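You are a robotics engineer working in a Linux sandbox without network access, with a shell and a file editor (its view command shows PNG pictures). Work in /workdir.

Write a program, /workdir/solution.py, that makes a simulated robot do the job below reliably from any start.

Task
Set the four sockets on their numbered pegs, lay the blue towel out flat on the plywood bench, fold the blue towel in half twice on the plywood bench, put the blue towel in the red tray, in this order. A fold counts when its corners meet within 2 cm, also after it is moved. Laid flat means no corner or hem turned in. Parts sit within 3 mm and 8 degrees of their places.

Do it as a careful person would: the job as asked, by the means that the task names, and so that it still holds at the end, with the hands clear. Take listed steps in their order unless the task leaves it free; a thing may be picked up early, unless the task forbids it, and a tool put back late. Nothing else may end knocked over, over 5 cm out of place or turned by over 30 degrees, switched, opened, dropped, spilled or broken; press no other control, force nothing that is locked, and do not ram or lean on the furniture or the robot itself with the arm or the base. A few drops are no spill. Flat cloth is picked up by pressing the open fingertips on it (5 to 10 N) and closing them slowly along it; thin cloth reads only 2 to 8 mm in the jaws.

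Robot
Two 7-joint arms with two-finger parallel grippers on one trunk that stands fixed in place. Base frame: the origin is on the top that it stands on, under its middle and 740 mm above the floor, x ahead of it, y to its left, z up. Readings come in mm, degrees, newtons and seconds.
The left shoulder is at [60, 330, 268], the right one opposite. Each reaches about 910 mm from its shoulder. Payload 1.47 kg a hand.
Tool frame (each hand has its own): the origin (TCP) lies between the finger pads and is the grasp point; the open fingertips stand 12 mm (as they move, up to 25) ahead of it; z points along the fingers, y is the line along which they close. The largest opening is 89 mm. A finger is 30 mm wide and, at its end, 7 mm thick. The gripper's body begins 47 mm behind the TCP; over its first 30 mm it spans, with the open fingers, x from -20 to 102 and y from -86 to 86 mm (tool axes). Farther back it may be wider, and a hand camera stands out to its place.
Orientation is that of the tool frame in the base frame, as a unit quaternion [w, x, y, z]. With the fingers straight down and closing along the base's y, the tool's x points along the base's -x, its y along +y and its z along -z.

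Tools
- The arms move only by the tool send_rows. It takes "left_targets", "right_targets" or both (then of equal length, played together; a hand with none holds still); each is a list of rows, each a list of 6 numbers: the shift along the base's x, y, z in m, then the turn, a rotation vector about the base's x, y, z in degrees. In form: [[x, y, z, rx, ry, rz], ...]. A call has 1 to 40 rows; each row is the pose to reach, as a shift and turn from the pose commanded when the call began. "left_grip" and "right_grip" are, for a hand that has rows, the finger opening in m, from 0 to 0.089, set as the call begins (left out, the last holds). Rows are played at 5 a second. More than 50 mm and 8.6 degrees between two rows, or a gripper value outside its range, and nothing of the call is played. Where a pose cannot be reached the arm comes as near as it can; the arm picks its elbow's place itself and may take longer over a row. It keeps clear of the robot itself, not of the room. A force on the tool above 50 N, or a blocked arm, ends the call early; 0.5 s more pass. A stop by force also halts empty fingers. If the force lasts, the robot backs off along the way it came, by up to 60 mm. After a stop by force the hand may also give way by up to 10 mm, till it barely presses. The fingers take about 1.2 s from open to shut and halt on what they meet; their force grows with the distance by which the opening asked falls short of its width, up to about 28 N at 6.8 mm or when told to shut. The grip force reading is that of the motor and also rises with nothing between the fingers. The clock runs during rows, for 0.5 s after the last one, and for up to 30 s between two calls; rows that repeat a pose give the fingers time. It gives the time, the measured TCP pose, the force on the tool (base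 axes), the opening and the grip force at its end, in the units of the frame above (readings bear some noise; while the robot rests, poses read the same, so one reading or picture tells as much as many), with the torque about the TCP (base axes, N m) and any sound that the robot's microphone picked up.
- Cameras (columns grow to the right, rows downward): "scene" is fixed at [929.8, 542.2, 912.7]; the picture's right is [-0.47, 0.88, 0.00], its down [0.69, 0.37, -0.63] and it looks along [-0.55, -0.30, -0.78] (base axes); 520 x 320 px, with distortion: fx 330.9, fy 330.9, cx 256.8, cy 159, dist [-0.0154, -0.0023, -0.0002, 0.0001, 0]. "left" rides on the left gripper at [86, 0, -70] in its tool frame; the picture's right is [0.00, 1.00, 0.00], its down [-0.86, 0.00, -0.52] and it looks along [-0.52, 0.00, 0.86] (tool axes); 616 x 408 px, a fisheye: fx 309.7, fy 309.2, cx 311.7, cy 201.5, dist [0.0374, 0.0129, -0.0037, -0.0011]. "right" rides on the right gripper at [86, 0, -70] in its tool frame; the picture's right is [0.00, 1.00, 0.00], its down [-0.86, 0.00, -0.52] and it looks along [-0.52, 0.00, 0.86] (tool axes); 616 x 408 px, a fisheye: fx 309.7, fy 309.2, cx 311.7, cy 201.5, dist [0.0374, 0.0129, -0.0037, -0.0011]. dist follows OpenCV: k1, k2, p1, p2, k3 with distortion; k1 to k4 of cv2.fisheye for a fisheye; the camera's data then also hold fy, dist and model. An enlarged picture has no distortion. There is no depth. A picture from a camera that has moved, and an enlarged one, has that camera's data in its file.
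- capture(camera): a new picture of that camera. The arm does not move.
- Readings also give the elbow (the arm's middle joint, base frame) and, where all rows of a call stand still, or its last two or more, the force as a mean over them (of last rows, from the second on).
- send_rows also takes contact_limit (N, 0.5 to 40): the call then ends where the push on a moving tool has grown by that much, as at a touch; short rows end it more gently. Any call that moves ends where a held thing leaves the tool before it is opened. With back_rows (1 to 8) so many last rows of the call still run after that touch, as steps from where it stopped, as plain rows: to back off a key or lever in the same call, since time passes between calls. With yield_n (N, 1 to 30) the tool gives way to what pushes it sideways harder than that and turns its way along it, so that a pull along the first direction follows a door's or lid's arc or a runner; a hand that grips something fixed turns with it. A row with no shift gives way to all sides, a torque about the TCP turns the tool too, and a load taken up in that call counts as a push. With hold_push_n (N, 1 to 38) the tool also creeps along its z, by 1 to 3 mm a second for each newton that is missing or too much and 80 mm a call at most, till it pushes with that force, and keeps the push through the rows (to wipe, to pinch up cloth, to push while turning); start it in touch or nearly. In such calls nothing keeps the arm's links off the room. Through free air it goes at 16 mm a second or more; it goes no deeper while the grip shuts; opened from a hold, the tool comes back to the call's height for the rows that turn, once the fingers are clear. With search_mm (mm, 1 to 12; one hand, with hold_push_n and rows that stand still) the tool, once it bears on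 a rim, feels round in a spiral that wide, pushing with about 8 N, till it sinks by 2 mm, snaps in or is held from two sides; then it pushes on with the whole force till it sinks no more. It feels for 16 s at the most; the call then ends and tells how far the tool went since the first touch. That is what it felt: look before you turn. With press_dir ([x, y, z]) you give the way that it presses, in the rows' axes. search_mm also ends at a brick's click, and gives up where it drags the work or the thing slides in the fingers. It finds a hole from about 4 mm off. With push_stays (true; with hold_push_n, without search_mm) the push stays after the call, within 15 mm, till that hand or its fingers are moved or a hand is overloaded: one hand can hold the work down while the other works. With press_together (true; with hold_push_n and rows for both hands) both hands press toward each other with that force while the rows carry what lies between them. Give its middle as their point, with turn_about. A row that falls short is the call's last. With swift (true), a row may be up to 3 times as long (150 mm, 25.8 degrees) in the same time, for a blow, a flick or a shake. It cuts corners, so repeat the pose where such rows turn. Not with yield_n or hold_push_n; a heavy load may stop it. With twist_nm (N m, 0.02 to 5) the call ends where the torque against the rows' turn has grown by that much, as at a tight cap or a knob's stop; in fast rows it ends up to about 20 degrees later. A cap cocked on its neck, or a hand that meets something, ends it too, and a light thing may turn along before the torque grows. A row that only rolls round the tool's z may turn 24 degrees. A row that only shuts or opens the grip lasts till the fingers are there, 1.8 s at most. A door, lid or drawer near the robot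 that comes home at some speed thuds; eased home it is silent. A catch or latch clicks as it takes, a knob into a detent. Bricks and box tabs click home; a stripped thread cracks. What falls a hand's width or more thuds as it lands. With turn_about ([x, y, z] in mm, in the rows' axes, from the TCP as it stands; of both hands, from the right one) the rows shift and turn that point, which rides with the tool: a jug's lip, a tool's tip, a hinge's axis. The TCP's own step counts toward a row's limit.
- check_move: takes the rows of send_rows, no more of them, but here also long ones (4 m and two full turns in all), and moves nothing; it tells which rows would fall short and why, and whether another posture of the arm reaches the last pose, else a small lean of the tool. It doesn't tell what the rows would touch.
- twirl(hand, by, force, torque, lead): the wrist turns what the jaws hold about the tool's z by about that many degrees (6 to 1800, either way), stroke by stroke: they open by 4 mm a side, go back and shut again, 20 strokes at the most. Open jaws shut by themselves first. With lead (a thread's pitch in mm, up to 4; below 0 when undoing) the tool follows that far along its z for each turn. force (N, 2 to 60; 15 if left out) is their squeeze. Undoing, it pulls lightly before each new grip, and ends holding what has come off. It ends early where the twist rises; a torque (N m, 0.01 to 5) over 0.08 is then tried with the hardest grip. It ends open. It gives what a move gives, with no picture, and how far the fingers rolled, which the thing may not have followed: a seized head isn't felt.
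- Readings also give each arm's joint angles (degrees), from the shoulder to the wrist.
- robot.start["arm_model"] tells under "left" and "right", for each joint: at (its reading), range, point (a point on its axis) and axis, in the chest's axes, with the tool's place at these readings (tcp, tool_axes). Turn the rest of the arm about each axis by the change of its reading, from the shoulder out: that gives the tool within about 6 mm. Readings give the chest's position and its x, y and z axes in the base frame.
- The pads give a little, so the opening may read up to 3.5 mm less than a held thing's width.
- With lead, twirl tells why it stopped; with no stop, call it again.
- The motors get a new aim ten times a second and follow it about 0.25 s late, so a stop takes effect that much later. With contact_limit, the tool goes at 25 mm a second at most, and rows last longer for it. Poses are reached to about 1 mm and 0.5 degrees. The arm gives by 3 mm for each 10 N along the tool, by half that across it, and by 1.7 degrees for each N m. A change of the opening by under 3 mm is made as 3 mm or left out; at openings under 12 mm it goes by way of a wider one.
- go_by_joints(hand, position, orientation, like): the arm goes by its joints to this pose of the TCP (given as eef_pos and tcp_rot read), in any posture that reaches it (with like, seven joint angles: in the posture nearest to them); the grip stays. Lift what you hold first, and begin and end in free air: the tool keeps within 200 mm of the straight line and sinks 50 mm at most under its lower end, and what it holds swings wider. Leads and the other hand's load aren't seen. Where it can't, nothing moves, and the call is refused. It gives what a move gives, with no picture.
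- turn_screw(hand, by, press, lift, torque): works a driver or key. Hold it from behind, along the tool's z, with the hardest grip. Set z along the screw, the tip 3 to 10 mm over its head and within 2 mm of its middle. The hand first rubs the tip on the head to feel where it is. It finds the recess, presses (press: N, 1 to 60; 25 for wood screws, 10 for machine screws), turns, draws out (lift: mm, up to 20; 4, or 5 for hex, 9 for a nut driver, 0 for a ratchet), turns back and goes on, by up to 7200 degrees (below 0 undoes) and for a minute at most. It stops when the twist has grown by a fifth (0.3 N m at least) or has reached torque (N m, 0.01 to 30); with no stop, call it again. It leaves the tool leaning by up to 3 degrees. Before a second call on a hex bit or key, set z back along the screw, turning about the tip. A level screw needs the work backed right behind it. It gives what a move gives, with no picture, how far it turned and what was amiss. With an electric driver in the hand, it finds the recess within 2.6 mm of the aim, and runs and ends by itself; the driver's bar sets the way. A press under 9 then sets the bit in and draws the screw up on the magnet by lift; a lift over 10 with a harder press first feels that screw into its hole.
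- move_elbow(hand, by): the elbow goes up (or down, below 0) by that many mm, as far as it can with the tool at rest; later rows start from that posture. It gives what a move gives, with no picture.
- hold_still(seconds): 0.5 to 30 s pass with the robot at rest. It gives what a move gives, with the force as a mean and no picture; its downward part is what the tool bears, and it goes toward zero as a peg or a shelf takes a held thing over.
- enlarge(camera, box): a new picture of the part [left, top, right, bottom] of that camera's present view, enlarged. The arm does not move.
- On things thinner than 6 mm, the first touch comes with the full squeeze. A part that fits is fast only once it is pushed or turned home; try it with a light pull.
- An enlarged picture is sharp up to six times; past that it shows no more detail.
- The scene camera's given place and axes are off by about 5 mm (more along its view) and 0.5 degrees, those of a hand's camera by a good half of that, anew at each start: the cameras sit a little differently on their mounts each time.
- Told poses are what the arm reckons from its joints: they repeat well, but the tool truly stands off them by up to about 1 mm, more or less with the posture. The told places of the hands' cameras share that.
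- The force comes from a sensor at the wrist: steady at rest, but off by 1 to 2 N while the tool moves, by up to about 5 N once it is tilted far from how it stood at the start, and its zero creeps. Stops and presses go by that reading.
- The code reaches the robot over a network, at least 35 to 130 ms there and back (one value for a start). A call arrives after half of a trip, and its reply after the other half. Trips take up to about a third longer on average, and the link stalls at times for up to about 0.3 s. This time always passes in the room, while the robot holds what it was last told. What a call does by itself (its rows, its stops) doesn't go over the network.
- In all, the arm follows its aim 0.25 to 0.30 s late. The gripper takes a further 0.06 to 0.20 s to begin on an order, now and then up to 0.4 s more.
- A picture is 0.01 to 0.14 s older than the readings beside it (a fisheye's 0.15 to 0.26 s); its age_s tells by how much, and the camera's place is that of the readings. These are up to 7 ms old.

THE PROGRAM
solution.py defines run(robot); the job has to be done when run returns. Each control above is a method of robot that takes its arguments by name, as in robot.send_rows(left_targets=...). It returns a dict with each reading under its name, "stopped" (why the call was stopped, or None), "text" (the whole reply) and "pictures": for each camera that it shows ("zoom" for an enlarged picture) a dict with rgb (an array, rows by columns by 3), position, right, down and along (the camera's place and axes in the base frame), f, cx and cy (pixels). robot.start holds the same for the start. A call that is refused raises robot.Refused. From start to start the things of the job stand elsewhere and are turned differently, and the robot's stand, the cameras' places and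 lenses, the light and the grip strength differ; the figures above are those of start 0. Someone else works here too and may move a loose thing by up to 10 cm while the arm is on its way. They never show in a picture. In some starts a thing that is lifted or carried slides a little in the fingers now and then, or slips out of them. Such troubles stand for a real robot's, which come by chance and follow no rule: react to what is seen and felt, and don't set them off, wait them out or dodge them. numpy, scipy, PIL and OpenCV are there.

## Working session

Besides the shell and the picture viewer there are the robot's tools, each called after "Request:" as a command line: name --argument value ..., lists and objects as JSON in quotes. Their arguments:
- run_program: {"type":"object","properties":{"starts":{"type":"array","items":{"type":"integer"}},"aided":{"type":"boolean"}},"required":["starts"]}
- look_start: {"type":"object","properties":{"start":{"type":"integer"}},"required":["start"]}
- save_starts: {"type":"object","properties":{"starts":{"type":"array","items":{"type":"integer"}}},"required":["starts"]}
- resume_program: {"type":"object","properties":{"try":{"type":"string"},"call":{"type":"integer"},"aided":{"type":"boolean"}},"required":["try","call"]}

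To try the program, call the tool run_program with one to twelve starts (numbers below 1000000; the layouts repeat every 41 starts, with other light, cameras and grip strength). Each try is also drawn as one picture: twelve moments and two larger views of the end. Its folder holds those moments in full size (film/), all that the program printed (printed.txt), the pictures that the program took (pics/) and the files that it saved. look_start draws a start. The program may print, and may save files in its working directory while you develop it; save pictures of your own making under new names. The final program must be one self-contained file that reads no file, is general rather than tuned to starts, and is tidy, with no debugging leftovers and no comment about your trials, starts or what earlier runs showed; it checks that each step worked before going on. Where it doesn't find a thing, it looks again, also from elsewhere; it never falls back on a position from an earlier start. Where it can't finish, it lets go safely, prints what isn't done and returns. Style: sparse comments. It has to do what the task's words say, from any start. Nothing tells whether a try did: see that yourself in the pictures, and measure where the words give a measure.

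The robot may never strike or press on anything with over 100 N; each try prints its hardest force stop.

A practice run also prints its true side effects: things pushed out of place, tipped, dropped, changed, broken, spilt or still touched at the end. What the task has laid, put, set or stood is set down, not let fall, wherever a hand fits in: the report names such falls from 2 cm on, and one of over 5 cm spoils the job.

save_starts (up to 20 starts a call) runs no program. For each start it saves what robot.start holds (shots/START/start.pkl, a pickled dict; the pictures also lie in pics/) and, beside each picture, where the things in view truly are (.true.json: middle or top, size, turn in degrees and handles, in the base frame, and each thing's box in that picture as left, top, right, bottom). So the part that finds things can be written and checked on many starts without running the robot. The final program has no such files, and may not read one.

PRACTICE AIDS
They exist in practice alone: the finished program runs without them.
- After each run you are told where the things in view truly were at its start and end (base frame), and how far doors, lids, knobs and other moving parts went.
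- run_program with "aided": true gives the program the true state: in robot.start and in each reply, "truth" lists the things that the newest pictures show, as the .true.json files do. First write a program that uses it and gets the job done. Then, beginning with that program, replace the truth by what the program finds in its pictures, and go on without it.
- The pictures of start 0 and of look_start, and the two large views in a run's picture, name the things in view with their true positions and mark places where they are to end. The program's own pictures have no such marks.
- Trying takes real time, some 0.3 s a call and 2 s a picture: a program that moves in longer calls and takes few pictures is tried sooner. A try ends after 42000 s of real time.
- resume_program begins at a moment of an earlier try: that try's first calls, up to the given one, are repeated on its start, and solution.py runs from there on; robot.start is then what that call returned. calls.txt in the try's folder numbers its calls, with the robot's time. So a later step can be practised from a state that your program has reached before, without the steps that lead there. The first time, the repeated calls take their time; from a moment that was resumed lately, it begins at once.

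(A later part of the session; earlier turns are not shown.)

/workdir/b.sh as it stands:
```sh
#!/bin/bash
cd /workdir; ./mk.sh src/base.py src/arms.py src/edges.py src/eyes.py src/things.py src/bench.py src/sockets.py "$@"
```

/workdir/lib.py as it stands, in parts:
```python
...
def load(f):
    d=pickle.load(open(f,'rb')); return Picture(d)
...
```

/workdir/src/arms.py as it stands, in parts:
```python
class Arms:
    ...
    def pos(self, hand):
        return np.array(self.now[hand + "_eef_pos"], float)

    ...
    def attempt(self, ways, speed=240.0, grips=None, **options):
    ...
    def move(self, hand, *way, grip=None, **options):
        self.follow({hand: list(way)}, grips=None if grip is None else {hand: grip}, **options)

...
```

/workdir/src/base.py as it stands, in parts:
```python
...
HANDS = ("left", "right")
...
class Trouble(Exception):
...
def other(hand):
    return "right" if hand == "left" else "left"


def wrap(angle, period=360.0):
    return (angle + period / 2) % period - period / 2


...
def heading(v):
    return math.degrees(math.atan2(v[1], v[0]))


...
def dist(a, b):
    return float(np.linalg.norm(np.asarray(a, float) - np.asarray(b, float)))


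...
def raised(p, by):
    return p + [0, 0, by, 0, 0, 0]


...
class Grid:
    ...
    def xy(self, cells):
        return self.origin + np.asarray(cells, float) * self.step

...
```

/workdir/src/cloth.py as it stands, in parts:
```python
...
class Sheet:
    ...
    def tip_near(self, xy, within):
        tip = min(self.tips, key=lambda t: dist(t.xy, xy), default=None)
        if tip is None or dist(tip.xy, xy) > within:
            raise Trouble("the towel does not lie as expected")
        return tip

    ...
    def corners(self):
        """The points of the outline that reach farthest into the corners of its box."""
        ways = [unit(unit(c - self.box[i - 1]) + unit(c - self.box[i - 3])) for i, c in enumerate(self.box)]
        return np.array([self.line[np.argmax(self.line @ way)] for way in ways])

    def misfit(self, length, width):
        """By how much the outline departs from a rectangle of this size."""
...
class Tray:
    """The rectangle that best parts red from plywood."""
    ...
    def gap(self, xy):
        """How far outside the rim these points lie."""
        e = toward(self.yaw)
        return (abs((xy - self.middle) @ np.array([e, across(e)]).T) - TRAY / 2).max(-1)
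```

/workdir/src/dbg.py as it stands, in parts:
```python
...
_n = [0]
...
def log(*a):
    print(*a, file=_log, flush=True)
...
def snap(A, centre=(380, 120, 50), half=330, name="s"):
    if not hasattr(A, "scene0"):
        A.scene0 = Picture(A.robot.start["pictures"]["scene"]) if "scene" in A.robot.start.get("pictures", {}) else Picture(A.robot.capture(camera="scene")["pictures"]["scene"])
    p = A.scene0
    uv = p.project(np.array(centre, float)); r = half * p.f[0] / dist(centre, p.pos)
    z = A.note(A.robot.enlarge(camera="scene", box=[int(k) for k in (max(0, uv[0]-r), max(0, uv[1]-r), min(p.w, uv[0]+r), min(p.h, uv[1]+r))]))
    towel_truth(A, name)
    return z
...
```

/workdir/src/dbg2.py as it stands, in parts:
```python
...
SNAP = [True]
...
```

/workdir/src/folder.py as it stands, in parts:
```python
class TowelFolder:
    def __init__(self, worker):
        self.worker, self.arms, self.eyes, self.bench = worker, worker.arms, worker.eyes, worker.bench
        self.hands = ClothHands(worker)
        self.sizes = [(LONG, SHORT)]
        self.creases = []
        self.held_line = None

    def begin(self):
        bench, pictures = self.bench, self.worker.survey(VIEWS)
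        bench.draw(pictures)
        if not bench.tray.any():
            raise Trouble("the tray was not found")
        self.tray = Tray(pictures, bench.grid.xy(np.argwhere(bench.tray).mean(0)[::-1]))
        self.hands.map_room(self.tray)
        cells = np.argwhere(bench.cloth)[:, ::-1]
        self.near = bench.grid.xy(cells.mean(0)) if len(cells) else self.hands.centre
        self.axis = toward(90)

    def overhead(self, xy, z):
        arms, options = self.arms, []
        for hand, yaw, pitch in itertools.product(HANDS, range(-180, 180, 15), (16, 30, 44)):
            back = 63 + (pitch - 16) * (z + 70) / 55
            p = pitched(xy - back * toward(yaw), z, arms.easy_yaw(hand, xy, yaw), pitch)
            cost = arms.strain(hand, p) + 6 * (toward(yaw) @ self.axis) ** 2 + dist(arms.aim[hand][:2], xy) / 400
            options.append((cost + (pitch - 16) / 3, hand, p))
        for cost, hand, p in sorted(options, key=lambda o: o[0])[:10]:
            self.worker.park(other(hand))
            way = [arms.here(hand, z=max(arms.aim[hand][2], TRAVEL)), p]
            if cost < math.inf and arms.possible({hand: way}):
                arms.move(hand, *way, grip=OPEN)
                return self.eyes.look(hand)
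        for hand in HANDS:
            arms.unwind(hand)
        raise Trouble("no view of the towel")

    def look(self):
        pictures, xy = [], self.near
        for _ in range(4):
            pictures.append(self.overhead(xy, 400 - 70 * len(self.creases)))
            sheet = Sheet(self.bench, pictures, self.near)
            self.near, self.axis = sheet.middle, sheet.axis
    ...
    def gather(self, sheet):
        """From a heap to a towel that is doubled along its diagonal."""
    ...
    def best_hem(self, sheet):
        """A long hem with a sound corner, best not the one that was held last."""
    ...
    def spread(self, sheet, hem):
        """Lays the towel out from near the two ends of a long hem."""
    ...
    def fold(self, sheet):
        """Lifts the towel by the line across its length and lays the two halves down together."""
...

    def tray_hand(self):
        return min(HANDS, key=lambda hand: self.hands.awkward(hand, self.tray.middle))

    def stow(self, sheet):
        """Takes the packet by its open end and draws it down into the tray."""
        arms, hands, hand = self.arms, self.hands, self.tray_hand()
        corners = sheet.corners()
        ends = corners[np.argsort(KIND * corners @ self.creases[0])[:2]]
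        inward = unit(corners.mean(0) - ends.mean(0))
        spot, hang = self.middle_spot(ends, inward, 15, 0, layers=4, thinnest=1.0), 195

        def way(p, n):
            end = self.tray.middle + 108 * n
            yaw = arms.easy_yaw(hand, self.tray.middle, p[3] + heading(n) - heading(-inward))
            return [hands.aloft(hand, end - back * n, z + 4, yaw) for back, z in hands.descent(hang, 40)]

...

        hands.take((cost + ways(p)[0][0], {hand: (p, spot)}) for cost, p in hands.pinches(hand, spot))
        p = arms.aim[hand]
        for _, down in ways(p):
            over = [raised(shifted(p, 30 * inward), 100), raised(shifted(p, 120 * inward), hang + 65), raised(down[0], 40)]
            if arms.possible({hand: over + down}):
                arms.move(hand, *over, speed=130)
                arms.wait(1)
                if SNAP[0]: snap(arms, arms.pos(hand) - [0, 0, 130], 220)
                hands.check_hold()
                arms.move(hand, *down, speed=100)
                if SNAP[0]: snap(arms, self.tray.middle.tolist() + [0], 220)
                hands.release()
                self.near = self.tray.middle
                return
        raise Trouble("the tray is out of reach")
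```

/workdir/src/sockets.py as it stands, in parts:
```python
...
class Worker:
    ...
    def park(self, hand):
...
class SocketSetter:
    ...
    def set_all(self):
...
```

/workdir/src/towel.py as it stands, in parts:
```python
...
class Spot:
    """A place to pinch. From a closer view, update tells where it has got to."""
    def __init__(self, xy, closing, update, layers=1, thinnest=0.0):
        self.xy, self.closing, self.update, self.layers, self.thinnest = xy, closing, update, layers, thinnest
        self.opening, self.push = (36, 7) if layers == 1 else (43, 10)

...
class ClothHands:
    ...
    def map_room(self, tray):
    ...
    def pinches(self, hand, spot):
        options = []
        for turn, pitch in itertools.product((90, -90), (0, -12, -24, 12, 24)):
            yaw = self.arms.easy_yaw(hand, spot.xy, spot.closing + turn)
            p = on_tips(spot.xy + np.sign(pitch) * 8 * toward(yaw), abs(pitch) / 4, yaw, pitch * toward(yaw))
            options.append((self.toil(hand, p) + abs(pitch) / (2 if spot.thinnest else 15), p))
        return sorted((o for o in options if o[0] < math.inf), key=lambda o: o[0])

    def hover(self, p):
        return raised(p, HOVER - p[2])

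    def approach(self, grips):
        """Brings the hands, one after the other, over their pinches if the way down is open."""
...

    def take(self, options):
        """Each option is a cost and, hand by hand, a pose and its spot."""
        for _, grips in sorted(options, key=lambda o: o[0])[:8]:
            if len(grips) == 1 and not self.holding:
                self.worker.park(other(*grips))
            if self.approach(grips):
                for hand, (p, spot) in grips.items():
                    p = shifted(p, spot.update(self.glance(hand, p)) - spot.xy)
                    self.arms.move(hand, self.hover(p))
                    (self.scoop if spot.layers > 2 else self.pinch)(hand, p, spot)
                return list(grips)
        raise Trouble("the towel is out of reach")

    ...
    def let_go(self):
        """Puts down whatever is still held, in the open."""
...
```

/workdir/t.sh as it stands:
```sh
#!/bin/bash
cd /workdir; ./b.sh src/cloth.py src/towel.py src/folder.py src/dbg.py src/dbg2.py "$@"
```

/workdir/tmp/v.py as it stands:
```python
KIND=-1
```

```bash
cd /workdir && cat src/sockets.py; cat exp/e21.py exp/e22.py exp/e11.py; cat show.sh; cat looks.py; nproc; free -g
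```

```text
TRAVEL = 170.0
GRIP_Z = 36.0
PITCHES = (0, -12, -24, -34, 14)
# Where a hand stands (x, y, z, yaw) to see the bench; the right hand's is the mirror image.
VIEWS = ((330, 520, 400, -90), (480, 220, 360, 0), (330, 260, 400, 90))
MORE_VIEWS = ((420, 200, 260, -70), (300, 150, 230, 0), (520, 330, 300, 50), (240, 570, 260, 90))


class Worker:
    def __init__(self, robot):
        self.arms = Arms(robot)
        self.eyes = Eyes(self.arms)
        self.bench = Bench()
        self.done = []

    def side(self, hand):
        return 1 if hand == "left" else -1

    def go(self, hand, goal, grip=None):
        self.arms.withdraw(hand, 110)
        self.arms.move(hand, *self.arms.way(hand, goal, TRAVEL), grip=grip)

    def rest(self, hand):
        return pose((200, 620 * self.side(hand)), 300, 60 * self.side(hand))

    def park(self, hand):
        arms = self.arms
        if dist(arms.aim[hand], self.rest(hand)) > 5:
            try:
                self.go(hand, self.rest(hand))
            except Trouble:
                arms.unwind(hand)
                self.go(hand, self.rest(hand))

    def survey(self, views):
        arms, shots = self.arms, {h: [] for h in HANDS}
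        for x, y, z, yaw in views:
            ways = {}
            for hand in HANDS:
                xy = (x, y * self.side(hand))
                goal = pose(xy, z, yaw * self.side(hand), 12 * arms.outward(hand, xy))
                ways[hand] = [arms.here(hand, z=max(arms.aim[hand][2], 230)), goal]
            arms.attempt(ways, grips={h: OPEN for h in HANDS})
            for hand in HANDS:
                shots[hand].append(self.eyes.take(hand))
        for hand in HANDS:
            if hand not in self.eyes.error:
                self.eyes.learn(hand, shots[hand])
        return [self.eyes.develop(hand, shot) for hand in HANDS for shot in shots[hand]]


class SocketSetter:
    def __init__(self, worker):
        self.worker, self.arms, self.eyes, self.bench = worker, worker.arms, worker.eyes, worker.bench
        self.seated = set()
        self.busy = None
        self.spoilt, self.blind, self.missing = [], [], []

    def set_all(self):
        bench = self.bench
        pictures = self.worker.survey(VIEWS)
        bench.rail = Rail.spot(pictures)
        if bench.rail is None:
            pictures += self.worker.survey(MORE_VIEWS)
            bench.rail = Rail.spot(pictures)
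        if bench.rail is None:
            raise Trouble("the pegs were not found")
        bench.draw(pictures)
        self.pictures = pictures
        for k in range(4):
            for xy in bench.candidates(pictures, k)[:1]:
                bench.sockets[k] = Socket(k, at(xy, 0))
        self.measure_rail()
        order = sorted(range(4), key=lambda k: -dist(bench.sockets[k].foot[:2], bench.rail.middle) if k in bench.sockets else 0)
        for k in 12 * order:
            if k not in self.seated and self.missing.count(k) < 2:
                try:
                    self.step(k)
                except Trouble:
                    if self.busy:
                        self.arms.unwind(self.busy)
                    self.busy = None
        if len(self.seated) < 4:
            raise Trouble("not on its peg: socket " + ", ".join(str(SIZES[k]) for k in range(4) if k not in self.seated))

    def step(self, k):
        """Finds the socket and brings it one move nearer to its peg."""
        socket = self.locate(k)
        if socket is None:
            self.missing.append(k)
            return
        self.bench.sockets[k] = socket
        if self.sits(socket):
            self.seated.add(k)
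            return
        lying = socket.tilt > 45
        for moves in (self.standing_up, self.rolling_out) if lying else (self.onto_peg, self.passing_on):
            plan = self.choose(socket, moves(socket))
            if plan:
                self.transfer(socket, *plan, to_peg=moves == self.onto_peg)
                return
        raise Trouble("no way to take the socket")

    def sits(self, socket):
        return (dist(socket.foot[:2], self.bench.rail.peg(socket.k)) < 3.5 and socket.tilt < 5
                and abs(socket.foot[2] - RAIL_TOP) < 2.5)

    def use(self, hand):
        self.worker.park(other(hand))
        self.busy = hand

    def switching(self, hand):
        return 0.8 if self.busy == other(hand) else 0.0

    def look_from(self, xy, z, then=None, opening=OPEN):
        """Brings a hand over xy, best one that also reaches the next place."""
        arms, options = self.arms, []
        for hand in HANDS:
            onward = 0 if then is None else min(
                [9.0] + [arms.strain(hand, pitched(then, 48, arms.azimuth(hand, then), p)) for p in PITCHES])
            own = []
            for turn, pitch, back in itertools.product(range(-120, 121, 30), PITCHES[:4], (0, 40)):
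                yaw = arms.azimuth(hand, xy) + turn
                p = pitched(xy + back * toward(yaw), z, yaw, pitch)
                cost = min(arms.strain(hand, pitched(xy, GRIP_Z, yaw, pitch)), 20) + arms.strain(hand, p) / 4
                if cost < math.inf:
                    cost += onward + self.switching(hand) + self.crowding(p, opening) + back / 20
                    cost += 4 * self.bench.lookup(self.bench.cloth, xy + np.outer([20, 30, 40], toward(yaw))).mean()
                    cost += 8 * sum(dist(xy, old) < 30 and abs(wrap(yaw - was)) < 50 for old, was in self.blind)
                    own.append((cost + abs(yaw - arms.aim[hand][3]) / 400, hand, p))
            options += sorted(own, key=lambda o: o[0])[:6]
        for cost, hand, p in sorted(options, key=lambda o: o[0]):
            if cost < math.inf:
                self.use(hand)
                way = arms.way(hand, p, self.hop(hand, p))
                if arms.possible({hand: way}) and not arms.attempt({hand: way}, grips={hand: opening}):
                    return hand
        if options:
            raise Trouble("no way to the socket")
        return None

    def measure_rail(self):
        bench = self.bench
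        for k in (1.5, 0.5, 2.5):
            hand = self.look_from(bench.rail.peg(k), 190)
            if hand:
                picture = self.eyes.zoom(hand, at(bench.rail.middle, RAIL_TOP), 115)
                guess = Rail.spot([picture]) or bench.rail
                rail, matched = guess.refined(picture, range(4), (5, 3, 1.5, 0.8), (9, 9, 5, 1))
                if matched >= 4:
                    bench.rail = rail
                    return

    def locate(self, k):
        bench = self.bench
        last = bench.sockets[k].middle[:2] if k in bench.sockets else None

        def places():
            if last is not None:
                yield last
                hand = self.look_from(last, 280)
                if hand:
                    yield from bench.candidates([self.eyes.look(hand)], k)[:2]
            for views in (VIEWS[1:], MORE_VIEWS):
                self.busy = None
                yield from bench.candidates(self.worker.survey(views), k)[:3]

        for xy in places():
            for _ in range(3):
                hand = self.look_from(xy, 115, bench.rail.peg(k), 2 * RADII[k] + 14)
                if not hand:
                    break
                picture = self.eyes.zoom(hand, at(xy, 15), 48)
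                socket = Socket.find(picture, k, xy)
                if socket is None:
                    self.blind.append((xy, self.arms.aim[hand][3]))
                    if picture.sample(Grid(xy, 14, 2).points(), woody(picture).astype(np.float32)).mean() > 0.8:
                        break
                elif dist(socket.middle[:2], xy) < 22:
                    return socket
                else:
                    xy = socket.middle[:2]
        return None

    def crowding(self, p, opening, without=None):
        """A cost for coming near things; without bound where the hand would touch them."""
        points = p[:3] + tool_rot(p).apply(hand_points(opening))
        if (points[:, 2] - self.bench.height(points[:, :2], without, cloth=0)).min() < 1.5:
            return math.inf
        snug = (points[:, 2] < self.bench.height(points[:, :2], without, 9) + 8).mean()
        on_cloth = (points[:, 2] < 55 * self.bench.lookup(self.bench.cloth, points)).any()
        return 15 * snug + 3 * on_cloth + 6 * sum(dist(p, old) < 20 for old in self.spoilt)

    def yaws(self, hand, xy, yaw, period):
        easy = self.arms.easy_yaw(hand, xy, yaw, period)
        return [easy + n * period for n in range(-int(150 / period + 0.5), int(150 / period + 0.5) + 1)]

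    def onto_peg(self, socket):
        rail = self.bench.rail
        peg = rail.peg(socket.k)
        for hand, pitch in itertools.product(HANDS, PITCHES):
            z = GRIP_Z + abs(pitch) / 12
            for yaw in self.yaws(hand, socket.foot, socket.yaw(), 15):
                ends = self.yaws(hand, peg, yaw + rail.yaw - socket.yaw(), 90)
                yield (hand, pitched(socket.foot, socket.foot[2] + z, yaw, pitch), 2 * socket.radius, 14,
                       [pitched(peg, RAIL_TOP + z, end, pitch) for end in ends])

    def passing_on(self, socket):
        """To a place that the other hand reaches as well."""
        places = self.bench.clearing(socket.k, np.array([300.0, 0.0]))
        for hand, pitch in itertools.product(HANDS, PITCHES + (-40, 28)):
            z = GRIP_Z + abs(pitch) / 12
            for yaw, spare in itertools.product(self.yaws(hand, socket.foot, 0, 15), (14, 6)):
                yield (hand, pitched(socket.foot, socket.foot[2] + z, yaw, pitch), 2 * socket.radius, spare,
                       [pitched(xy, z, self.arms.azimuth(hand, xy), pitch) for xy in places[:3]])

    def standing_up(self, socket):
        """Taken aslant by its sides and swung through a quarter turn."""
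        floor = max(0, socket.middle[2] - socket.radius)
        for hand, (turn, pitch, after) in itertools.product(HANDS, ((0, -30, 60), (180, 60, -30))):
            afar = self.arms.shoulder[hand][:2] + 470 * self.arms.outward(hand, socket.middle)
            places = self.bench.clearing(socket.k, socket.middle[:2])[:3] + self.bench.clearing(socket.k, afar)[:4]
            z = floor + 3 + 24 * math.cos(math.radians(pitch)) + 15 * abs(math.sin(math.radians(pitch)))
            yaw = self.arms.easy_yaw(hand, socket.middle, heading(socket.axis) + turn)
            grasp = pitched(socket.foot + 33 * socket.axis, z, yaw, pitch)
            ends = [pitched(xy + math.copysign(z - socket.middle[2], turn - 1) * toward(end), 33, end, after)
                    for xy in places for end in self.yaws(hand, xy, 0, 45)]
            yield hand, grasp, 2 * socket.radius, 14, ends

    def rolling_out(self, socket):
        """Taken from above by its sides or its ends and laid where it can be stood up."""
        places = self.bench.clearing(socket.k, socket.middle[:2] + [40, 0])
        floor = max(0, socket.middle[2] - socket.radius)
        for hand, turn, pitch in itertools.product(HANDS, (0, 90, 180, 270), (0, -15)):
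            yaw = self.arms.easy_yaw(hand, socket.middle, heading(socket.axis) + turn)
            for shift, spare in itertools.product((0, -7, 7, -13, 13) + (() if turn % 180 else (-21, 21)), (12, 6)):
                xy = socket.middle[:2] + (shift - 24 * math.sin(math.radians(pitch))) * toward(yaw)
                z = 27.5 + abs(pitch) / 5
                ends = [pitched(p, z, self.arms.easy_yaw(hand, p, self.arms.azimuth(hand, p) + turn + a), pitch)
                        for p in places[:4] if dist(p, xy) > 30 for a in (-60, 0, 60)]
                yield hand, pitched(xy, floor + z, yaw, pitch), LENGTH if turn % 180 else 2 * socket.radius, spare, ends

    def carry_way(self, socket, hand, grasp, end, width, over):
        """From the grasp to just over the end, no higher than it takes to clear what stands between."""
        arms, rot = self.arms, tool_rot(grasp)
        skin = [socket.foot + d * socket.axis + socket.rot.apply(at(socket.radius * toward(a), 0))
                for a in range(0, 360, 30) for d in (0, LENGTH / 2, LENGTH)]
        points = np.r_[hand_points(width), rot.inv().apply(skin - grasp[:3])]
        level = arms.way(hand, end, 999, grasp)[:-1]
        path = level[:1]
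        for a, b in zip(level, level[1:]):
            legs = math.ceil(max(dist(a[:2], b[:2]) / 30, (abs(b[3] - a[3]) + dist(a[4:], b[4:])) / 8.3, 1))
            path += list(np.linspace(a, b, 3 * legs + 1)[1:])
        heights = []
        for p in path:
            spots, margin = tool_rot(p).apply(points), min(8, 2 + min(dist(p[:2], q[:2]) for q in (grasp, end)) / 3)
            heights.append(10 + (self.bench.height(p[:2] + spots[:, :2], socket.k, margin) - spots[:, 2]).max())
        heights = ndimage.maximum_filter1d(heights, 7)[::3]
        heights[0], heights[-1] = max(heights[0], grasp[2] + 8), max(heights[-1], end[2] + over)
        heights = np.minimum(np.maximum.accumulate(heights), np.maximum.accumulate(heights[::-1])[::-1])
        return [raised(p, z - p[2]) for p, z in zip(path[::3], heights)] + [raised(end, over)]

    def choose(self, socket, moves):
        arms, options, known = self.arms, [], {}

        def cost(hand, p, opening):
            key = (hand, opening, *np.round(p, 1))
            if key not in known:
                known[key] = arms.strain(hand, p)
                if known[key] < math.inf:
                    known[key] += self.crowding(p, opening, socket.k)
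            return known[key]

        for hand, grasp, width, spare, ends in moves:
            first = cost(hand, grasp, width + spare) + self.switching(hand) + abs(grasp[3] - arms.aim[hand][3]) / 400
            first += 6 / spare + dist(grasp[:2], socket.middle[:2]) / 20
            for end in ends if first < math.inf else ():
                total = first + cost(hand, end, width + 8) + abs(end[3] - grasp[3]) / 300 + dist(end[:2], grasp[:2]) / 400
                if total < math.inf:
                    options.append((total, hand, grasp, width, spare, end))
        refused = set()
        for _, hand, grasp, width, spare, end in sorted(options, key=lambda o: o[0]):
            keys = (hand, *np.round(grasp)), (hand, *np.round(end))
            if len(refused) > 24:
                break
            if refused.isdisjoint(keys):
                self.use(hand)
                way = arms.way(hand, grasp, self.hop(hand, grasp)) + [raised(grasp, z) for z in (6, 12, 20)]
                if not arms.possible({hand: way}):
                    refused.add(keys[0])
                elif not arms.possible({hand: way + self.carry_way(socket, hand, grasp, end, width, 20) + [end]}):
                    refused.add(keys[1])
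                else:
                    return hand, grasp, width, spare, end
        return None

    def hop(self, hand, goal):
        return 115 if dist(self.arms.aim[hand][:2], goal[:2]) < 60 else TRAVEL

    def transfer(self, socket, hand, grasp, width, spare, end, to_peg):
        arms, k = self.arms, socket.k
        peg = self.bench.rail.peg(k)
        self.spoilt.append(grasp)
        arms.move(hand, *arms.way(hand, raised(grasp, 30), self.hop(hand, grasp)), grip=width + spare)
        if not arms.attempt({hand: [grasp]}, contact_limit=8) or arms.pos(hand)[2] < grasp[2] + 3:
            arms.grip(hand, 0)
        if abs(arms.width(hand) - width) < 3:
            grasp = arms.aim[hand]
            try:
                arms.follow({hand: self.carry_way(socket, hand, grasp, end, width, 40 if to_peg else 8)}, speed=150)
                if to_peg:
                    self.insert(self.moved(socket, grasp, arms.aim[hand]), hand)
                else:
                    self.set_down(hand, end)
            except Trouble:
                if arms.width(hand) > width - 4:
                    self.put_back(self.moved(socket, grasp, arms.aim[hand]), hand, grasp, width)
            socket = self.moved(socket, grasp, arms.aim[hand])
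            self.bench.sockets[k] = socket if arms.width(hand) > width - 4 else Socket(k, at(socket.middle, 0))
        arms.grip(hand, max(arms.width(hand), width) + 8)
        arms.withdraw(hand, 115)
        if to_peg and dist(socket.foot[:2], peg) < 8:
            picture = self.eyes.zoom(hand, at(peg, 30), 40)
            seen, mark = Socket(k, at(peg, RAIL_TOP)).fitted(picture, (2.5, 1.2, 0.6), (3, 3, 2), (2, 2, 0.01))
            if mark > 0.55 and self.sits(seen):
                self.bench.sockets[k] = seen
                self.seated.add(k)

    def moved(self, socket, old, new):
        return socket.carried(tool_rot(new) * tool_rot(old).inv(), old[:3], new[:3])

    def set_down(self, hand, end):
        self.arms.attempt({hand: [raised(end, -4)]}, contact_limit=3)

    def put_back(self, socket, hand, place, width):
        arms = self.arms
        if dist(arms.aim[hand][:2], place[:2]) > 5:
            arms.attempt({hand: self.carry_way(socket, hand, arms.aim[hand], place, width, 8)}, speed=150)
        self.set_down(hand, arms.here(hand, z=place[2]))

    def held(self, socket, hand, picture):
        """Its pose in the fingers, where it may have slid or tipped."""
        rot, tcp = self.arms.rot(hand), self.arms.pos(hand)
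        jaws = rot.apply([0, 1, 0])
        socket = Socket(socket.k, socket.foot - ((socket.foot - tcp) @ jaws) * jaws, socket.rot)
        best, mark = socket.refined(picture, (1.5, 0.8, 0.5), (0.8, 0.8, 0.5), (0.7, 0.7, 0.01))
        patches = [m[2] for m in marks(picture, socket.k, socket.foot[2] + 10) if dist(m[0], socket.foot[:2]) < 30]
        for tip, drop in itertools.product((0, -7, 7, -15, 15, -25, 25), (0, 6, 12)) if patches else ():
            if mark > 0.8:
                break
            guess = socket.carried(Rotation.from_rotvec(tip * jaws, degrees=True), socket.middle, socket.middle - drop * UP)
            guess = guess.band_match(picture, max(patches, key=len))[0]
            guess, score = guess.refined(picture, (3, 1.5, 0.8, 0.5), (4, 4, 4), (5, 5, 0.01))
            if score > mark + 0.03:
                best, mark = guess, score
        return best if mark > 0.5 else socket

    def insert(self, socket, hand):
        arms, bench, k = self.arms, self.bench, socket.k
        over = arms.aim[hand]
        for _ in range(2):
            picture = self.eyes.zoom(hand, (socket.middle + at(bench.rail.peg(k), RAIL_TOP)) / 2, 55)
            socket = self.held(socket, hand, picture)
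            bare = [j for j in range(4) if j not in self.seated]
            rail, matched = bench.rail.refined(picture, bare, (2.5, 1.2, 0.6), (3, 3, 0.4, 0.7))
            if matched:
                bench.rail = rail
            upright = Rotation.align_vectors([UP], [socket.axis])[0]
            spin = wrap(bench.rail.yaw - heading((upright * socket.rot).apply([1, 0, 0])), 90)
            turn = Rotation.from_euler("z", spin, degrees=True) * upright
            now = arms.aim[hand]
            home = at(bench.rail.peg(k), RAIL_TOP + bench.rail.lift) + turn.apply(now[:3] - socket.foot)
            home = pose_of(home, turn * tool_rot(now), now[3])
            arms.move(hand, raised(home, 36), raised(home, 18), speed=80)
            arms.attempt({hand: [raised(home, -4)]}, contact_limit=12)
            if arms.pos(hand)[2] > home[2] + 2 and arms.width(hand) > 15:
                arms.send({hand: [arms.aim[hand]] * 3}, hold_push_n=14, search_mm=4, press_dir=[0, 0, -1])
            if arms.pos(hand)[2] < home[2] + 2.5 or arms.width(hand) < 15:
                return
            arms.move(hand, arms.here(hand, z=over[2]), over, speed=80)
            socket = self.moved(socket, now, over)
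        raise Trouble("the socket does not go on")
def run(robot):
    F = start_towel(robot); A = F.arms; SNAP[0] = False
    for n in range(5):
        try:
            s = F.look()
            if n == 4 or s.misfit(450, 300) < 9: break
            hem = F.best_hem(s)
            F.spread(s, hem) if hem else F.gather(s)
        except Trouble as e:
            log("TROUBLE", e); F.hands.let_go()
def run(robot):
    F = start_towel(robot); A = F.arms
    for n in range(3):
        s = F.look()
        if n < 2: F.fold(s)
def run(robot):
    W = Worker(robot)
    try:
        SocketSetter(W).set_all()
    except Trouble as e:
        log("TROUBLE", e); print("TROUBLE", e)
    log("END", W.arms.now["t"])
#!/bin/bash
# show.sh [cols size dir] : montage of a run's pictures (own: from pkl), and its short log
cd /workdir; d=${3:-$(ls -d runs/* | tail -1)}; echo $d; tail -1 $d/calls.txt
python3 tools.py tmp/m.png ${1:-4} ${2:-400} $(ls $d/pics/*.png | grep -v _scene | tail -n +${FROM:-1} | head -${MAX:-24})
grep -vE "^    ?\{|^     \{|HALT stopped in row .{1,3} \((left|right) hand\): the force on the tool changed|^s towel" $d/log.txt | uniq | cut -c1-${W:-190} | tail -${TAIL:-45}
import sys,re
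from lib import *
# looks.py run... : top-down rectified views at every LOOK
ims=[];lab=[]
for d in sys.argv[2:]:
    for n in re.findall(r'#(\d+)\] LOOK',open(d+'/log.txt').read()):
        P=dev(glob.glob(f'{d}/{int(n):03d}_*.pkl')[0]); t=[t for t in P.data['truth'] or [] if 'towel' in t['name']]
        m=np.argwhere(clothy(P)[:240]&(P.light[:240,:,2]>70))[:,::-1]
        c=np.mean(t[0]['own_corners'],0)[:2] if t else P.on_plane(np.median(m,0),0)[:2]
        G=Grid(c,310,1.25); im=bgr(P.sample(G.points(2),P.rgb))
        for k,q in enumerate(t[0]['own_corners'] if t else []):
            u=G.cells(q).round().astype(int); cv2.circle(im,tuple(u.tolist()),3,(0,255,255),1)
        im=np.ascontiguousarray(im[::-1])
        for k,q in enumerate(t[0]['own_corners'] if t else []):
            u=G.cells(q).round().astype(int); cv2.putText(im,str(k),(int(u[0])+6,int(im.shape[0]-u[1])),0,0.6,(0,255,255),1)
        ims.append(im); lab.append(d.split('_start')[1]+' #'+n)
cols=int(sys.argv[1]); mont(ims,'tmp/m.png',cols,min(400,1600//cols),lab)
2
               total        used        free      shared  buff/cache   available
Mem:               3           0           3           0           0           3
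Swap:              0           0           0
```

```bash
cd /workdir && cat exp/e26.py exp/e27.py mk.sh; ls runs | tail -5; cat runs/$(ls runs | tail -1)/printed.txt | tail -5; du -sh runs; df -h . | tail -1; python3 - <<'E'
import json,glob
for f in sorted(glob.glob('shots/*/pics/*scene*.true.json')+glob.glob('shots/*/*scene*.true.json'))[:45]:
    d=json.load(open(f)); d=d if isinstance(d,list) else d.get('things',d)
    for t in d:
        if 'towel' in t['name']: print(f.split('/')[1], {k:v for k,v in t.items() if k not in ('box','own_corners')}); break
E
```

```text
def run(robot):
    W = Worker(robot); A = W.arms
    for h in HANDS: W.park(h)
    snap(A, (300, 0, 0), 250); C = corners(A); mid = C.mean(0)
    def see(hand, c):
        inward = unit(mid - c)[:2]; yaw = A.easy_yaw(hand, c, heading(inward) + 90, 180)
        A.move(hand, *A.way(hand, pitched(c[:2] + 50 * toward(yaw), 90, yaw, -15), 130), grip=89); A.wait(0.5)
        P = Picture(A.note(robot.capture(camera=hand))["pictures"][hand]); u, v = P.project(at(c[:2] + 15 * inward, 0))
        A.note(robot.enlarge(camera=hand, box=[int(k) for k in (u - 70, v - 70, u + 70, v + 70)])); gaps(A, "SEE")
    for k in (1, 3):
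        c = C[k]; hand = "left" if c[1] > 0 else "right"; inward = unit(mid - c)[:2]
        for inset, secs in (((14, 0), (14, 20), (28, 0), (20, 0)) if k == 1 else ((12, 0), (12, 0), (12, 20), (24, 0))):
            p = pose(c[:2] + inset * inward, 25, A.easy_yaw(hand, c, heading(inward) + 90, 180))
            A.move(hand, *A.way(hand, raised(p, 30), 100), grip=0); A.attempt({hand: [raised(p, -5)]}, contact_limit=12)
            f = A.force(hand)
            if secs: A.wait(secs)
            A.move(hand, raised(p, 60)); log("SEE press", k, inset, secs, f)
            see(hand, c)
        W.park(hand)
def run(robot):
    F = start_towel(robot); A = F.arms
    F.creases = [toward(250), toward(160)]
    F.stow(F.look()); F.look()
#!/bin/bash
# usage: mk.sh file...  (concatenate into solution.py)
cd /workdir
: > solution.py
for f in "$@"; do cat $f >> solution.py; printf '\n\n' >> solution.py; done
python3 -m py_compile solution.py
046_start17
047_start17
048_start17
049_start17
050_start17
1.6G	runs
/dev/vda        252G  3.1G   79G   4% /
0 {'name': 'blue towel', 'centre': [443.0, 139.0, 16.0], 'corners': [[428.0, 235.0, 4.0], [289.0, 63.0, 20.0], [503.0, 67.0, 1.0], [566.0, 201.0, 7.0]], 'top_z': 53.0, 'lies_open': 0.28}
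1 {'name': 'blue towel', 'centre': [378.0, 228.0, 15.0], 'corners': [[213.0, 245.0, 14.0], [381.0, 137.0, 1.0], [514.0, 217.0, 16.0], [387.0, 321.0, 3.0]], 'top_z': 57.0, 'lies_open': 0.25}
10 {'name': 'blue towel', 'centre': [420.0, 186.0, 16.0], 'corners': [[283.0, 204.0, 2.0], [354.0, 115.0, 19.0], [548.0, 166.0, 20.0], [442.0, 279.0, 4.0]], 'top_z': 45.0, 'lies_open': 0.25}
11 {'name': 'blue towel', 'centre': [378.0, 203.0, 16.0], 'corners': [[366.0, 296.0, 12.0], [233.0, 153.0, 16.0], [352.0, 113.0, 16.0], [503.0, 255.0, 11.0]], 'top_z': 53.0, 'lies_open': 0.25}
12 {'name': 'blue towel', 'centre': [453.0, 164.0, 20.0], 'corners': [[437.0, 267.0, 14.0], [285.0, 145.0, 1.0], [433.0, 67.0, 11.0], [584.0, 198.0, 16.0]], 'top_z': 69.0, 'lies_open': 0.26}
13 {'name': 'blue towel', 'centre': [294.0, 134.0, 15.0], 'corners': [[166.0, 97.0, 25.0], [181.0, 10.0, 2.0], [357.0, 70.0, 1.0], [398.0, 225.0, 12.0]], 'top_z': 52.0, 'lies_open': 0.25}
14 {'name': 'blue towel', 'centre': [422.0, 105.0, 16.0], 'corners': [[290.0, 144.0, 23.0], [250.0, 62.0, 1.0], [443.0, 14.0, 5.0], [557.0, 126.0, 15.0]], 'top_z': 54.0, 'lies_open': 0.26}
15 {'name': 'blue towel', 'centre': [454.0, 199.0, 16.0], 'corners': [[277.0, 207.0, 17.0], [453.0, 104.0, 11.0], [577.0, 166.0, 7.0], [491.0, 288.0, 1.0]], 'top_z': 55.0, 'lies_open': 0.27}
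16 {'name': 'blue towel', 'centre': [447.0, 113.0, 17.0], 'corners': [[420.0, 203.0, 17.0], [297.0, 32.0, 13.0], [501.0, 39.0, 6.0], [570.0, 177.0, 5.0]], 'top_z': 56.0, 'lies_open': 0.26}
17 {'name': 'blue towel', 'centre': [312.0, 106.0, 16.0], 'corners': [[255.0, 180.0, 1.0], [210.0, 15.0, 25.0], [391.0, 62.0, 3.0], [384.0, 221.0, 19.0]], 'top_z': 50.0, 'lies_open': 0.24}
18 {'name': 'blue towel', 'centre': [419.0, 176.0, 18.0], 'corners': [[279.0, 168.0, 7.0], [268.0, 87.0, 6.0], [502.0, 137.0, 9.0], [533.0, 261.0, 6.0]], 'top_z': 67.0, 'lies_open': 0.26}
19 {'name': 'blue towel', 'centre': [420.0, 200.0, 16.0], 'corners': [[294.0, 231.0, 31.0], [253.0, 154.0, 15.0], [449.0, 113.0, 6.0], [553.0, 236.0, 18.0]], 'top_z': 51.0, 'lies_open': 0.26}
2 {'name': 'blue towel', 'centre': [246.0, -216.0, 15.0], 'corners': [[319.0, -279.0, 1.0], [319.0, -62.0, 1.0], [159.0, -184.0, 9.0], [182.0, -336.0, 5.0]], 'top_z': 46.0, 'lies_open': 0.26}
20 {'name': 'blue towel', 'centre': [359.0, 200.0, 16.0], 'corners': [[232.0, 241.0, 16.0], [197.0, 129.0, 2.0], [401.0, 117.0, 1.0], [488.0, 242.0, 19.0]], 'top_z': 48.0, 'lies_open': 0.27}
21 {'name': 'blue towel', 'centre': [233.0, 107.0, 15.0], 'corners': [[144.0, 141.0, 1.0], [201.0, -44.0, 1.0], [329.0, 112.0, 1.0], [260.0, 237.0, 17.0]], 'top_z': 46.0, 'lies_open': 0.26}
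22 {'name': 'blue towel', 'centre': [388.0, 137.0, 15.0], 'corners': [[264.0, 167.0, 7.0], [230.0, 83.0, 1.0], [429.0, 57.0, 7.0], [519.0, 180.0, 3.0]], 'top_z': 45.0, 'lies_open': 0.24}
23 {'name': 'blue towel', 'centre': [347.0, 130.0, 17.0], 'corners': [[220.0, 153.0, 29.0], [186.0, 66.0, 1.0], [391.0, 46.0, 5.0], [470.0, 186.0, 14.0]], 'top_z': 51.0, 'lies_open': 0.26}
24 {'name': 'blue towel', 'centre': [427.0, 216.0, 15.0], 'corners': [[409.0, 312.0, 3.0], [268.0, 141.0, 3.0], [354.0, 128.0, 10.0], [556.0, 256.0, 6.0]], 'top_z': 48.0, 'lies_open': 0.25}
25 {'name': 'blue towel', 'centre': [381.0, 222.0, 20.0], 'corners': [[364.0, 327.0, 15.0], [222.0, 234.0, 1.0], [344.0, 130.0, 13.0], [516.0, 249.0, 16.0]], 'top_z': 64.0, 'lies_open': 0.26}
26 {'name': 'blue towel', 'centre': [383.0, 191.0, 23.0], 'corners': [[345.0, 275.0, 21.0], [228.0, 130.0, 9.0], [394.0, 84.0, 1.0], [496.0, 253.0, 22.0]], 'top_z': 80.0, 'lies_open': 0.25}
27 {'name': 'blue towel', 'centre': [375.0, 230.0, 21.0], 'corners': [[304.0, 329.0, 9.0], [221.0, 247.0, 1.0], [376.0, 138.0, 26.0], [515.0, 212.0, 13.0]], 'top_z': 72.0, 'lies_open': 0.25}
28 {'name': 'blue towel', 'centre': [428.0, 131.0, 17.0], 'corners': [[289.0, 155.0, 12.0], [270.0, 75.0, 14.0], [466.0, 52.0, 4.0], [559.0, 173.0, 11.0]], 'top_z': 52.0, 'lies_open': 0.25}
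29 {'name': 'blue towel', 'centre': [420.0, 159.0, 15.0], 'corners': [[384.0, 244.0, 5.0], [285.0, 60.0, 11.0], [483.0, 92.0, 1.0], [529.0, 244.0, 11.0]], 'top_z': 52.0, 'lies_open': 0.27}
3 {'name': 'blue towel', 'centre': [390.0, 137.0, 18.0], 'corners': [[256.0, 138.0, 20.0], [230.0, 77.0, 23.0], [436.0, 60.0, 5.0], [514.0, 185.0, 12.0]], 'top_z': 55.0, 'lies_open': 0.24}
30 {'name': 'blue towel', 'centre': [256.0, 136.0, 17.0], 'corners': [[164.0, 42.0, 35.0], [223.0, -33.0, 1.0], [343.0, 114.0, 6.0], [304.0, 263.0, 19.0]], 'top_z': 51.0, 'lies_open': 0.26}
31 {'name': 'blue towel', 'centre': [421.0, 244.0, 17.0], 'corners': [[251.0, 197.0, 11.0], [452.0, 157.0, 6.0], [555.0, 271.0, 15.0], [422.0, 341.0, 1.0]], 'top_z': 53.0, 'lies_open': 0.26}
32 {'name': 'blue towel', 'centre': [432.0, 125.0, 16.0], 'corners': [[313.0, 185.0, 31.0], [258.0, 104.0, 15.0], [435.0, 34.0, 7.0], [568.0, 113.0, 11.0]], 'top_z': 50.0, 'lies_open': 0.26}
33 {'name': 'blue towel', 'centre': [433.0, 189.0, 20.0], 'corners': [[394.0, 285.0, 13.0], [273.0, 142.0, 1.0], [409.0, 80.0, 1.0], [545.0, 258.0, 6.0]], 'top_z': 64.0, 'lies_open': 0.28}
34 {'name': 'blue towel', 'centre': [449.0, 151.0, 23.0], 'corners': [[441.0, 256.0, 4.0], [285.0, 141.0, 3.0], [481.0, 70.0, 2.0], [583.0, 179.0, 16.0]], 'top_z': 69.0, 'lies_open': 0.25}
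35 {'name': 'blue towel', 'centre': [428.0, 133.0, 19.0], 'corners': [[419.0, 228.0, 1.0], [262.0, 113.0, 1.0], [471.0, 46.0, 1.0], [553.0, 174.0, 20.0]], 'top_z': 57.0, 'lies_open': 0.25}
36 {'name': 'blue towel', 'centre': [421.0, 140.0, 15.0], 'corners': [[288.0, 141.0, 21.0], [288.0, 12.0, 1.0], [541.0, 197.0, 7.0], [497.0, 227.0, 10.0]], 'top_z': 50.0, 'lies_open': 0.28}
37 {'name': 'blue towel', 'centre': [415.0, 233.0, 18.0], 'corners': [[421.0, 329.0, 18.0], [254.0, 181.0, 1.0], [448.0, 147.0, 6.0], [545.0, 274.0, 5.0]], 'top_z': 62.0, 'lies_open': 0.26}
38 {'name': 'blue towel', 'centre': [248.0, -260.0, 16.0], 'corners': [[328.0, -321.0, 1.0], [331.0, -98.0, 9.0], [164.0, -227.0, 2.0], [180.0, -381.0, 4.0]], 'top_z': 60.0, 'lies_open': 0.27}
39 {'name': 'blue towel', 'centre': [441.0, 116.0, 16.0], 'corners': [[324.0, 151.0, 17.0], [289.0, 51.0, 1.0], [491.0, 38.0, 6.0], [568.0, 173.0, 6.0]], 'top_z': 55.0, 'lies_open': 0.26}
4 {'name': 'blue towel', 'centre': [428.0, 205.0, 19.0], 'corners': [[451.0, 305.0, 11.0], [260.0, 227.0, 1.0], [467.0, 117.0, 7.0], [554.0, 211.0, 31.0]], 'top_z': 62.0, 'lies_open': 0.27}
40 {'name': 'blue towel', 'centre': [467.0, 168.0, 15.0], 'corners': [[304.0, 135.0, 14.0], [414.0, 91.0, 11.0], [604.0, 196.0, 6.0], [467.0, 262.0, 4.0]], 'top_z': 48.0, 'lies_open': 0.25}
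41 {'name': 'blue towel', 'centre': [443.0, 139.0, 16.0], 'corners': [[428.0, 235.0, 4.0], [289.0, 63.0, 20.0], [503.0, 67.0, 1.0], [566.0, 201.0, 7.0]], 'top_z': 53.0, 'lies_open': 0.28}
42 {'name': 'blue towel', 'centre': [378.0, 228.0, 15.0], 'corners': [[213.0, 245.0, 14.0], [381.0, 137.0, 1.0], [514.0, 217.0, 16.0], [387.0, 321.0, 3.0]], 'top_z': 57.0, 'lies_open': 0.25}
43 {'name': 'blue towel', 'centre': [245.0, -216.0, 15.0], 'corners': [[319.0, -279.0, 1.0], [319.0, -63.0, 1.0], [159.0, -184.0, 9.0], [182.0, -336.0, 5.0]], 'top_z': 46.0, 'lies_open': 0.26}
5 {'name': 'blue towel', 'centre': [423.0, 107.0, 16.0], 'corners': [[394.0, 196.0, 8.0], [285.0, 29.0, 17.0], [480.0, 36.0, 11.0], [540.0, 174.0, 16.0]], 'top_z': 58.0, 'lies_open': 0.26}
6 {'name': 'blue towel', 'centre': [300.0, 21.0, 16.0], 'corners': [[222.0, 76.0, 12.0], [263.0, -150.0, 15.0], [391.0, 5.0, 9.0], [339.0, 152.0, 16.0]], 'top_z': 55.0, 'lies_open': 0.25}
7 {'name': 'blue towel', 'centre': [381.0, 144.0, 16.0], 'corners': [[369.0, 242.0, 15.0], [225.0, 67.0, 15.0], [341.0, 50.0, 21.0], [508.0, 177.0, 13.0]], 'top_z': 48.0, 'lies_open': 0.26}
8 {'name': 'blue towel', 'centre': [320.0, 179.0, 17.0], 'corners': [[292.0, 274.0, 1.0], [219.0, 114.0, 4.0], [375.0, 101.0, 7.0], [438.0, 238.0, 17.0]], 'top_z': 61.0, 'lies_open': 0.23}
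82 {'name': 'blue towel', 'centre': [443.0, 139.0, 16.0], 'corners': [[428.0, 235.0, 4.0], [289.0, 63.0, 20.0], [503.0, 67.0, 1.0], [566.0, 201.0, 7.0]], 'top_z': 53.0, 'lies_open': 0.28}
9 {'name': 'blue towel', 'centre': [344.0, 145.0, 18.0], 'corners': [[342.0, 232.0, 17.0], [188.0, 116.0, 3.0], [377.0, 60.0, 1.0], [479.0, 184.0, 6.0]], 'top_z': 62.0, 'lies_open': 0.24}
```

```bash
cd /workdir && python3 - <<'E'
import re
p='src/folder.py'; s=open(p).read()
s=s.replace("np.argsort(KIND * corners @ self.creases[0])","np.argsort(-corners @ self.creases[0])")
s=s.replace("                if SNAP[0]: snap(arms, arms.pos(hand) - [0, 0, 130], 220)\n","").replace("                if SNAP[0]: snap(arms, self.tray.middle.tolist() + [0], 220)\n","")
s=s.replace('''        self.held_line = None

    def begin(self):''','''        self.held_line = None
        self.patted = False

    def do_all(self):
        self.begin()
        for _ in range(22):
            try:
                if self.advance(self.look()):
                    return
            except Trouble:
                self.hands.let_go()
        raise Trouble("the towel is not " + ("laid out and folded", "folded twice", "in the tray")[len(self.creases)])

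    def advance(self, sheet):
        """Checks how the towel lies and takes the next step; a spoilt fold is undone. Tells whether all is done."""
        stowed = self.tray.gap(sheet.line).max() < 0
        if sheet.misfit(*self.sizes[-1]) > (18 if stowed else 13):
            del self.creases[:], self.sizes[1:]
            self.patted = False
        if sheet.misfit(*self.sizes[-1]) > 18 or not self.creases and sheet.misfit(*self.sizes[0]) > 13:
            hem = self.best_hem(sheet)
            self.spread(sheet, hem) if hem else self.gather(sheet)
        elif not self.patted:
            self.patted = True
            for corner in sorted(sheet.corners(), key=lambda xy: xy[1]):
                self.hands.pat(sheet.tip_near(corner, 30))
        elif len(self.creases) < 2:
            self.fold(sheet)
        elif not stowed:
            self.stow(sheet)
        else:
            return True
        return False

    def begin(self):''')
s=s.replace('''    def tray_hand(self):''','''    def find_tray(self):
        tray = Tray([self.overhead(self.tray.middle, 380)], self.tray.middle)
        if tray.sure and max(dist(tray.middle, self.tray.middle), 2 * abs(wrap(tray.yaw - self.tray.yaw, 180))) > 10:
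            self.tray = tray
            self.hands.map_room(tray)

    def tray_hand(self):''')
s=s.replace('''        arms, hands, hand = self.arms, self.hands, self.tray_hand()
        corners''','''        self.find_tray()
        arms, hands, hand = self.arms, self.hands, self.tray_hand()
        corners''')
open(p,'w').write(s)
p='src/towel.py'; s=open(p).read()
s=s.replace("self.opening, self.push = (36, 7) if layers == 1 else (43, 10)","self.opening, self.push = {0: (0, 8), 1: (36, 7)}.get(layers, (43, 10))")
s=s.replace('''    def take(self, options):''','''    def pat(self, tip):
        """Presses a curled corner down with shut fingertips."""
        spot = Spot(tip.xy + 14 * tip.inward, heading(tip.inward), None, layers=0)
        options = [(cost, hand, p) for hand in HANDS for cost, p in self.pinches(hand, spot)]
        for _, hand, p in sorted(options, key=lambda o: o[0])[:4]:
            self.worker.park(other(hand))
            if self.approach({hand: (p, spot)}):
                self.arms.move(hand, raised(p, 12))
                self.arms.attempt({hand: [raised(p, -5)]}, contact_limit=spot.push)
                self.arms.move(hand, self.hover(p))
                return

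    def take(self, options):''')
open(p,'w').write(s)
E
cat > exp/e30.py <<'E'
def _step(cls, *names):
    for name in names:
        def w(f, name=name):
            def g(self, *a, **k):
                log(f"[{self.arms.now['t']} #{_n[0]}] STEP {name}")
                try:
                    return f(self, *a, **k)
                except Trouble as e:
                    log(f"[{self.arms.now['t']} #{_n[0]}] TROUBLE in {name}: {e}"); raise
            return g
        setattr(cls, name, w(cls.__dict__[name]))
_step(TowelFolder, "gather", "spread", "fold", "stow"); _step(ClothHands, "pat")
def _watch(cls, *names):
    for name in names:
        def w(f, name=name):
            def g(self, *a, **k):
                try:
                    return f(self, *a, **k)
                except Trouble as e:
                    log(f"[{self.arms.now['t']} #{_n[0]}] TROUBLE in {name}: {e}"); raise
            return g
        setattr(cls, name, w(cls.__dict__[name]))
_watch(TowelFolder, "look"); _watch(SocketSetter, "step")
_look3 = TowelFolder.look
def _look4(self):
    if self.arms.now["t"] > TMAX: raise SystemError("late")
    return _look3(self)
TowelFolder.look = _look4
E
cat > exp/full.py <<'E'
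TMAX = 900
def run(robot):
    W = Worker(robot)
    try:
        SocketSetter(W).set_all()
        log(f"[{W.arms.now['t']} #{_n[0]}] STEP sockets done")
        TowelFolder(W).do_all()
        log("STEP DONE")
    except (Trouble, SystemError) as e:
        log("TROUBLE end", e); print("TROUBLE", e)
    log("END", W.arms.now["t"])
E
./t.sh exp/e30.py exp/full.py
```

```text
(no output)
```

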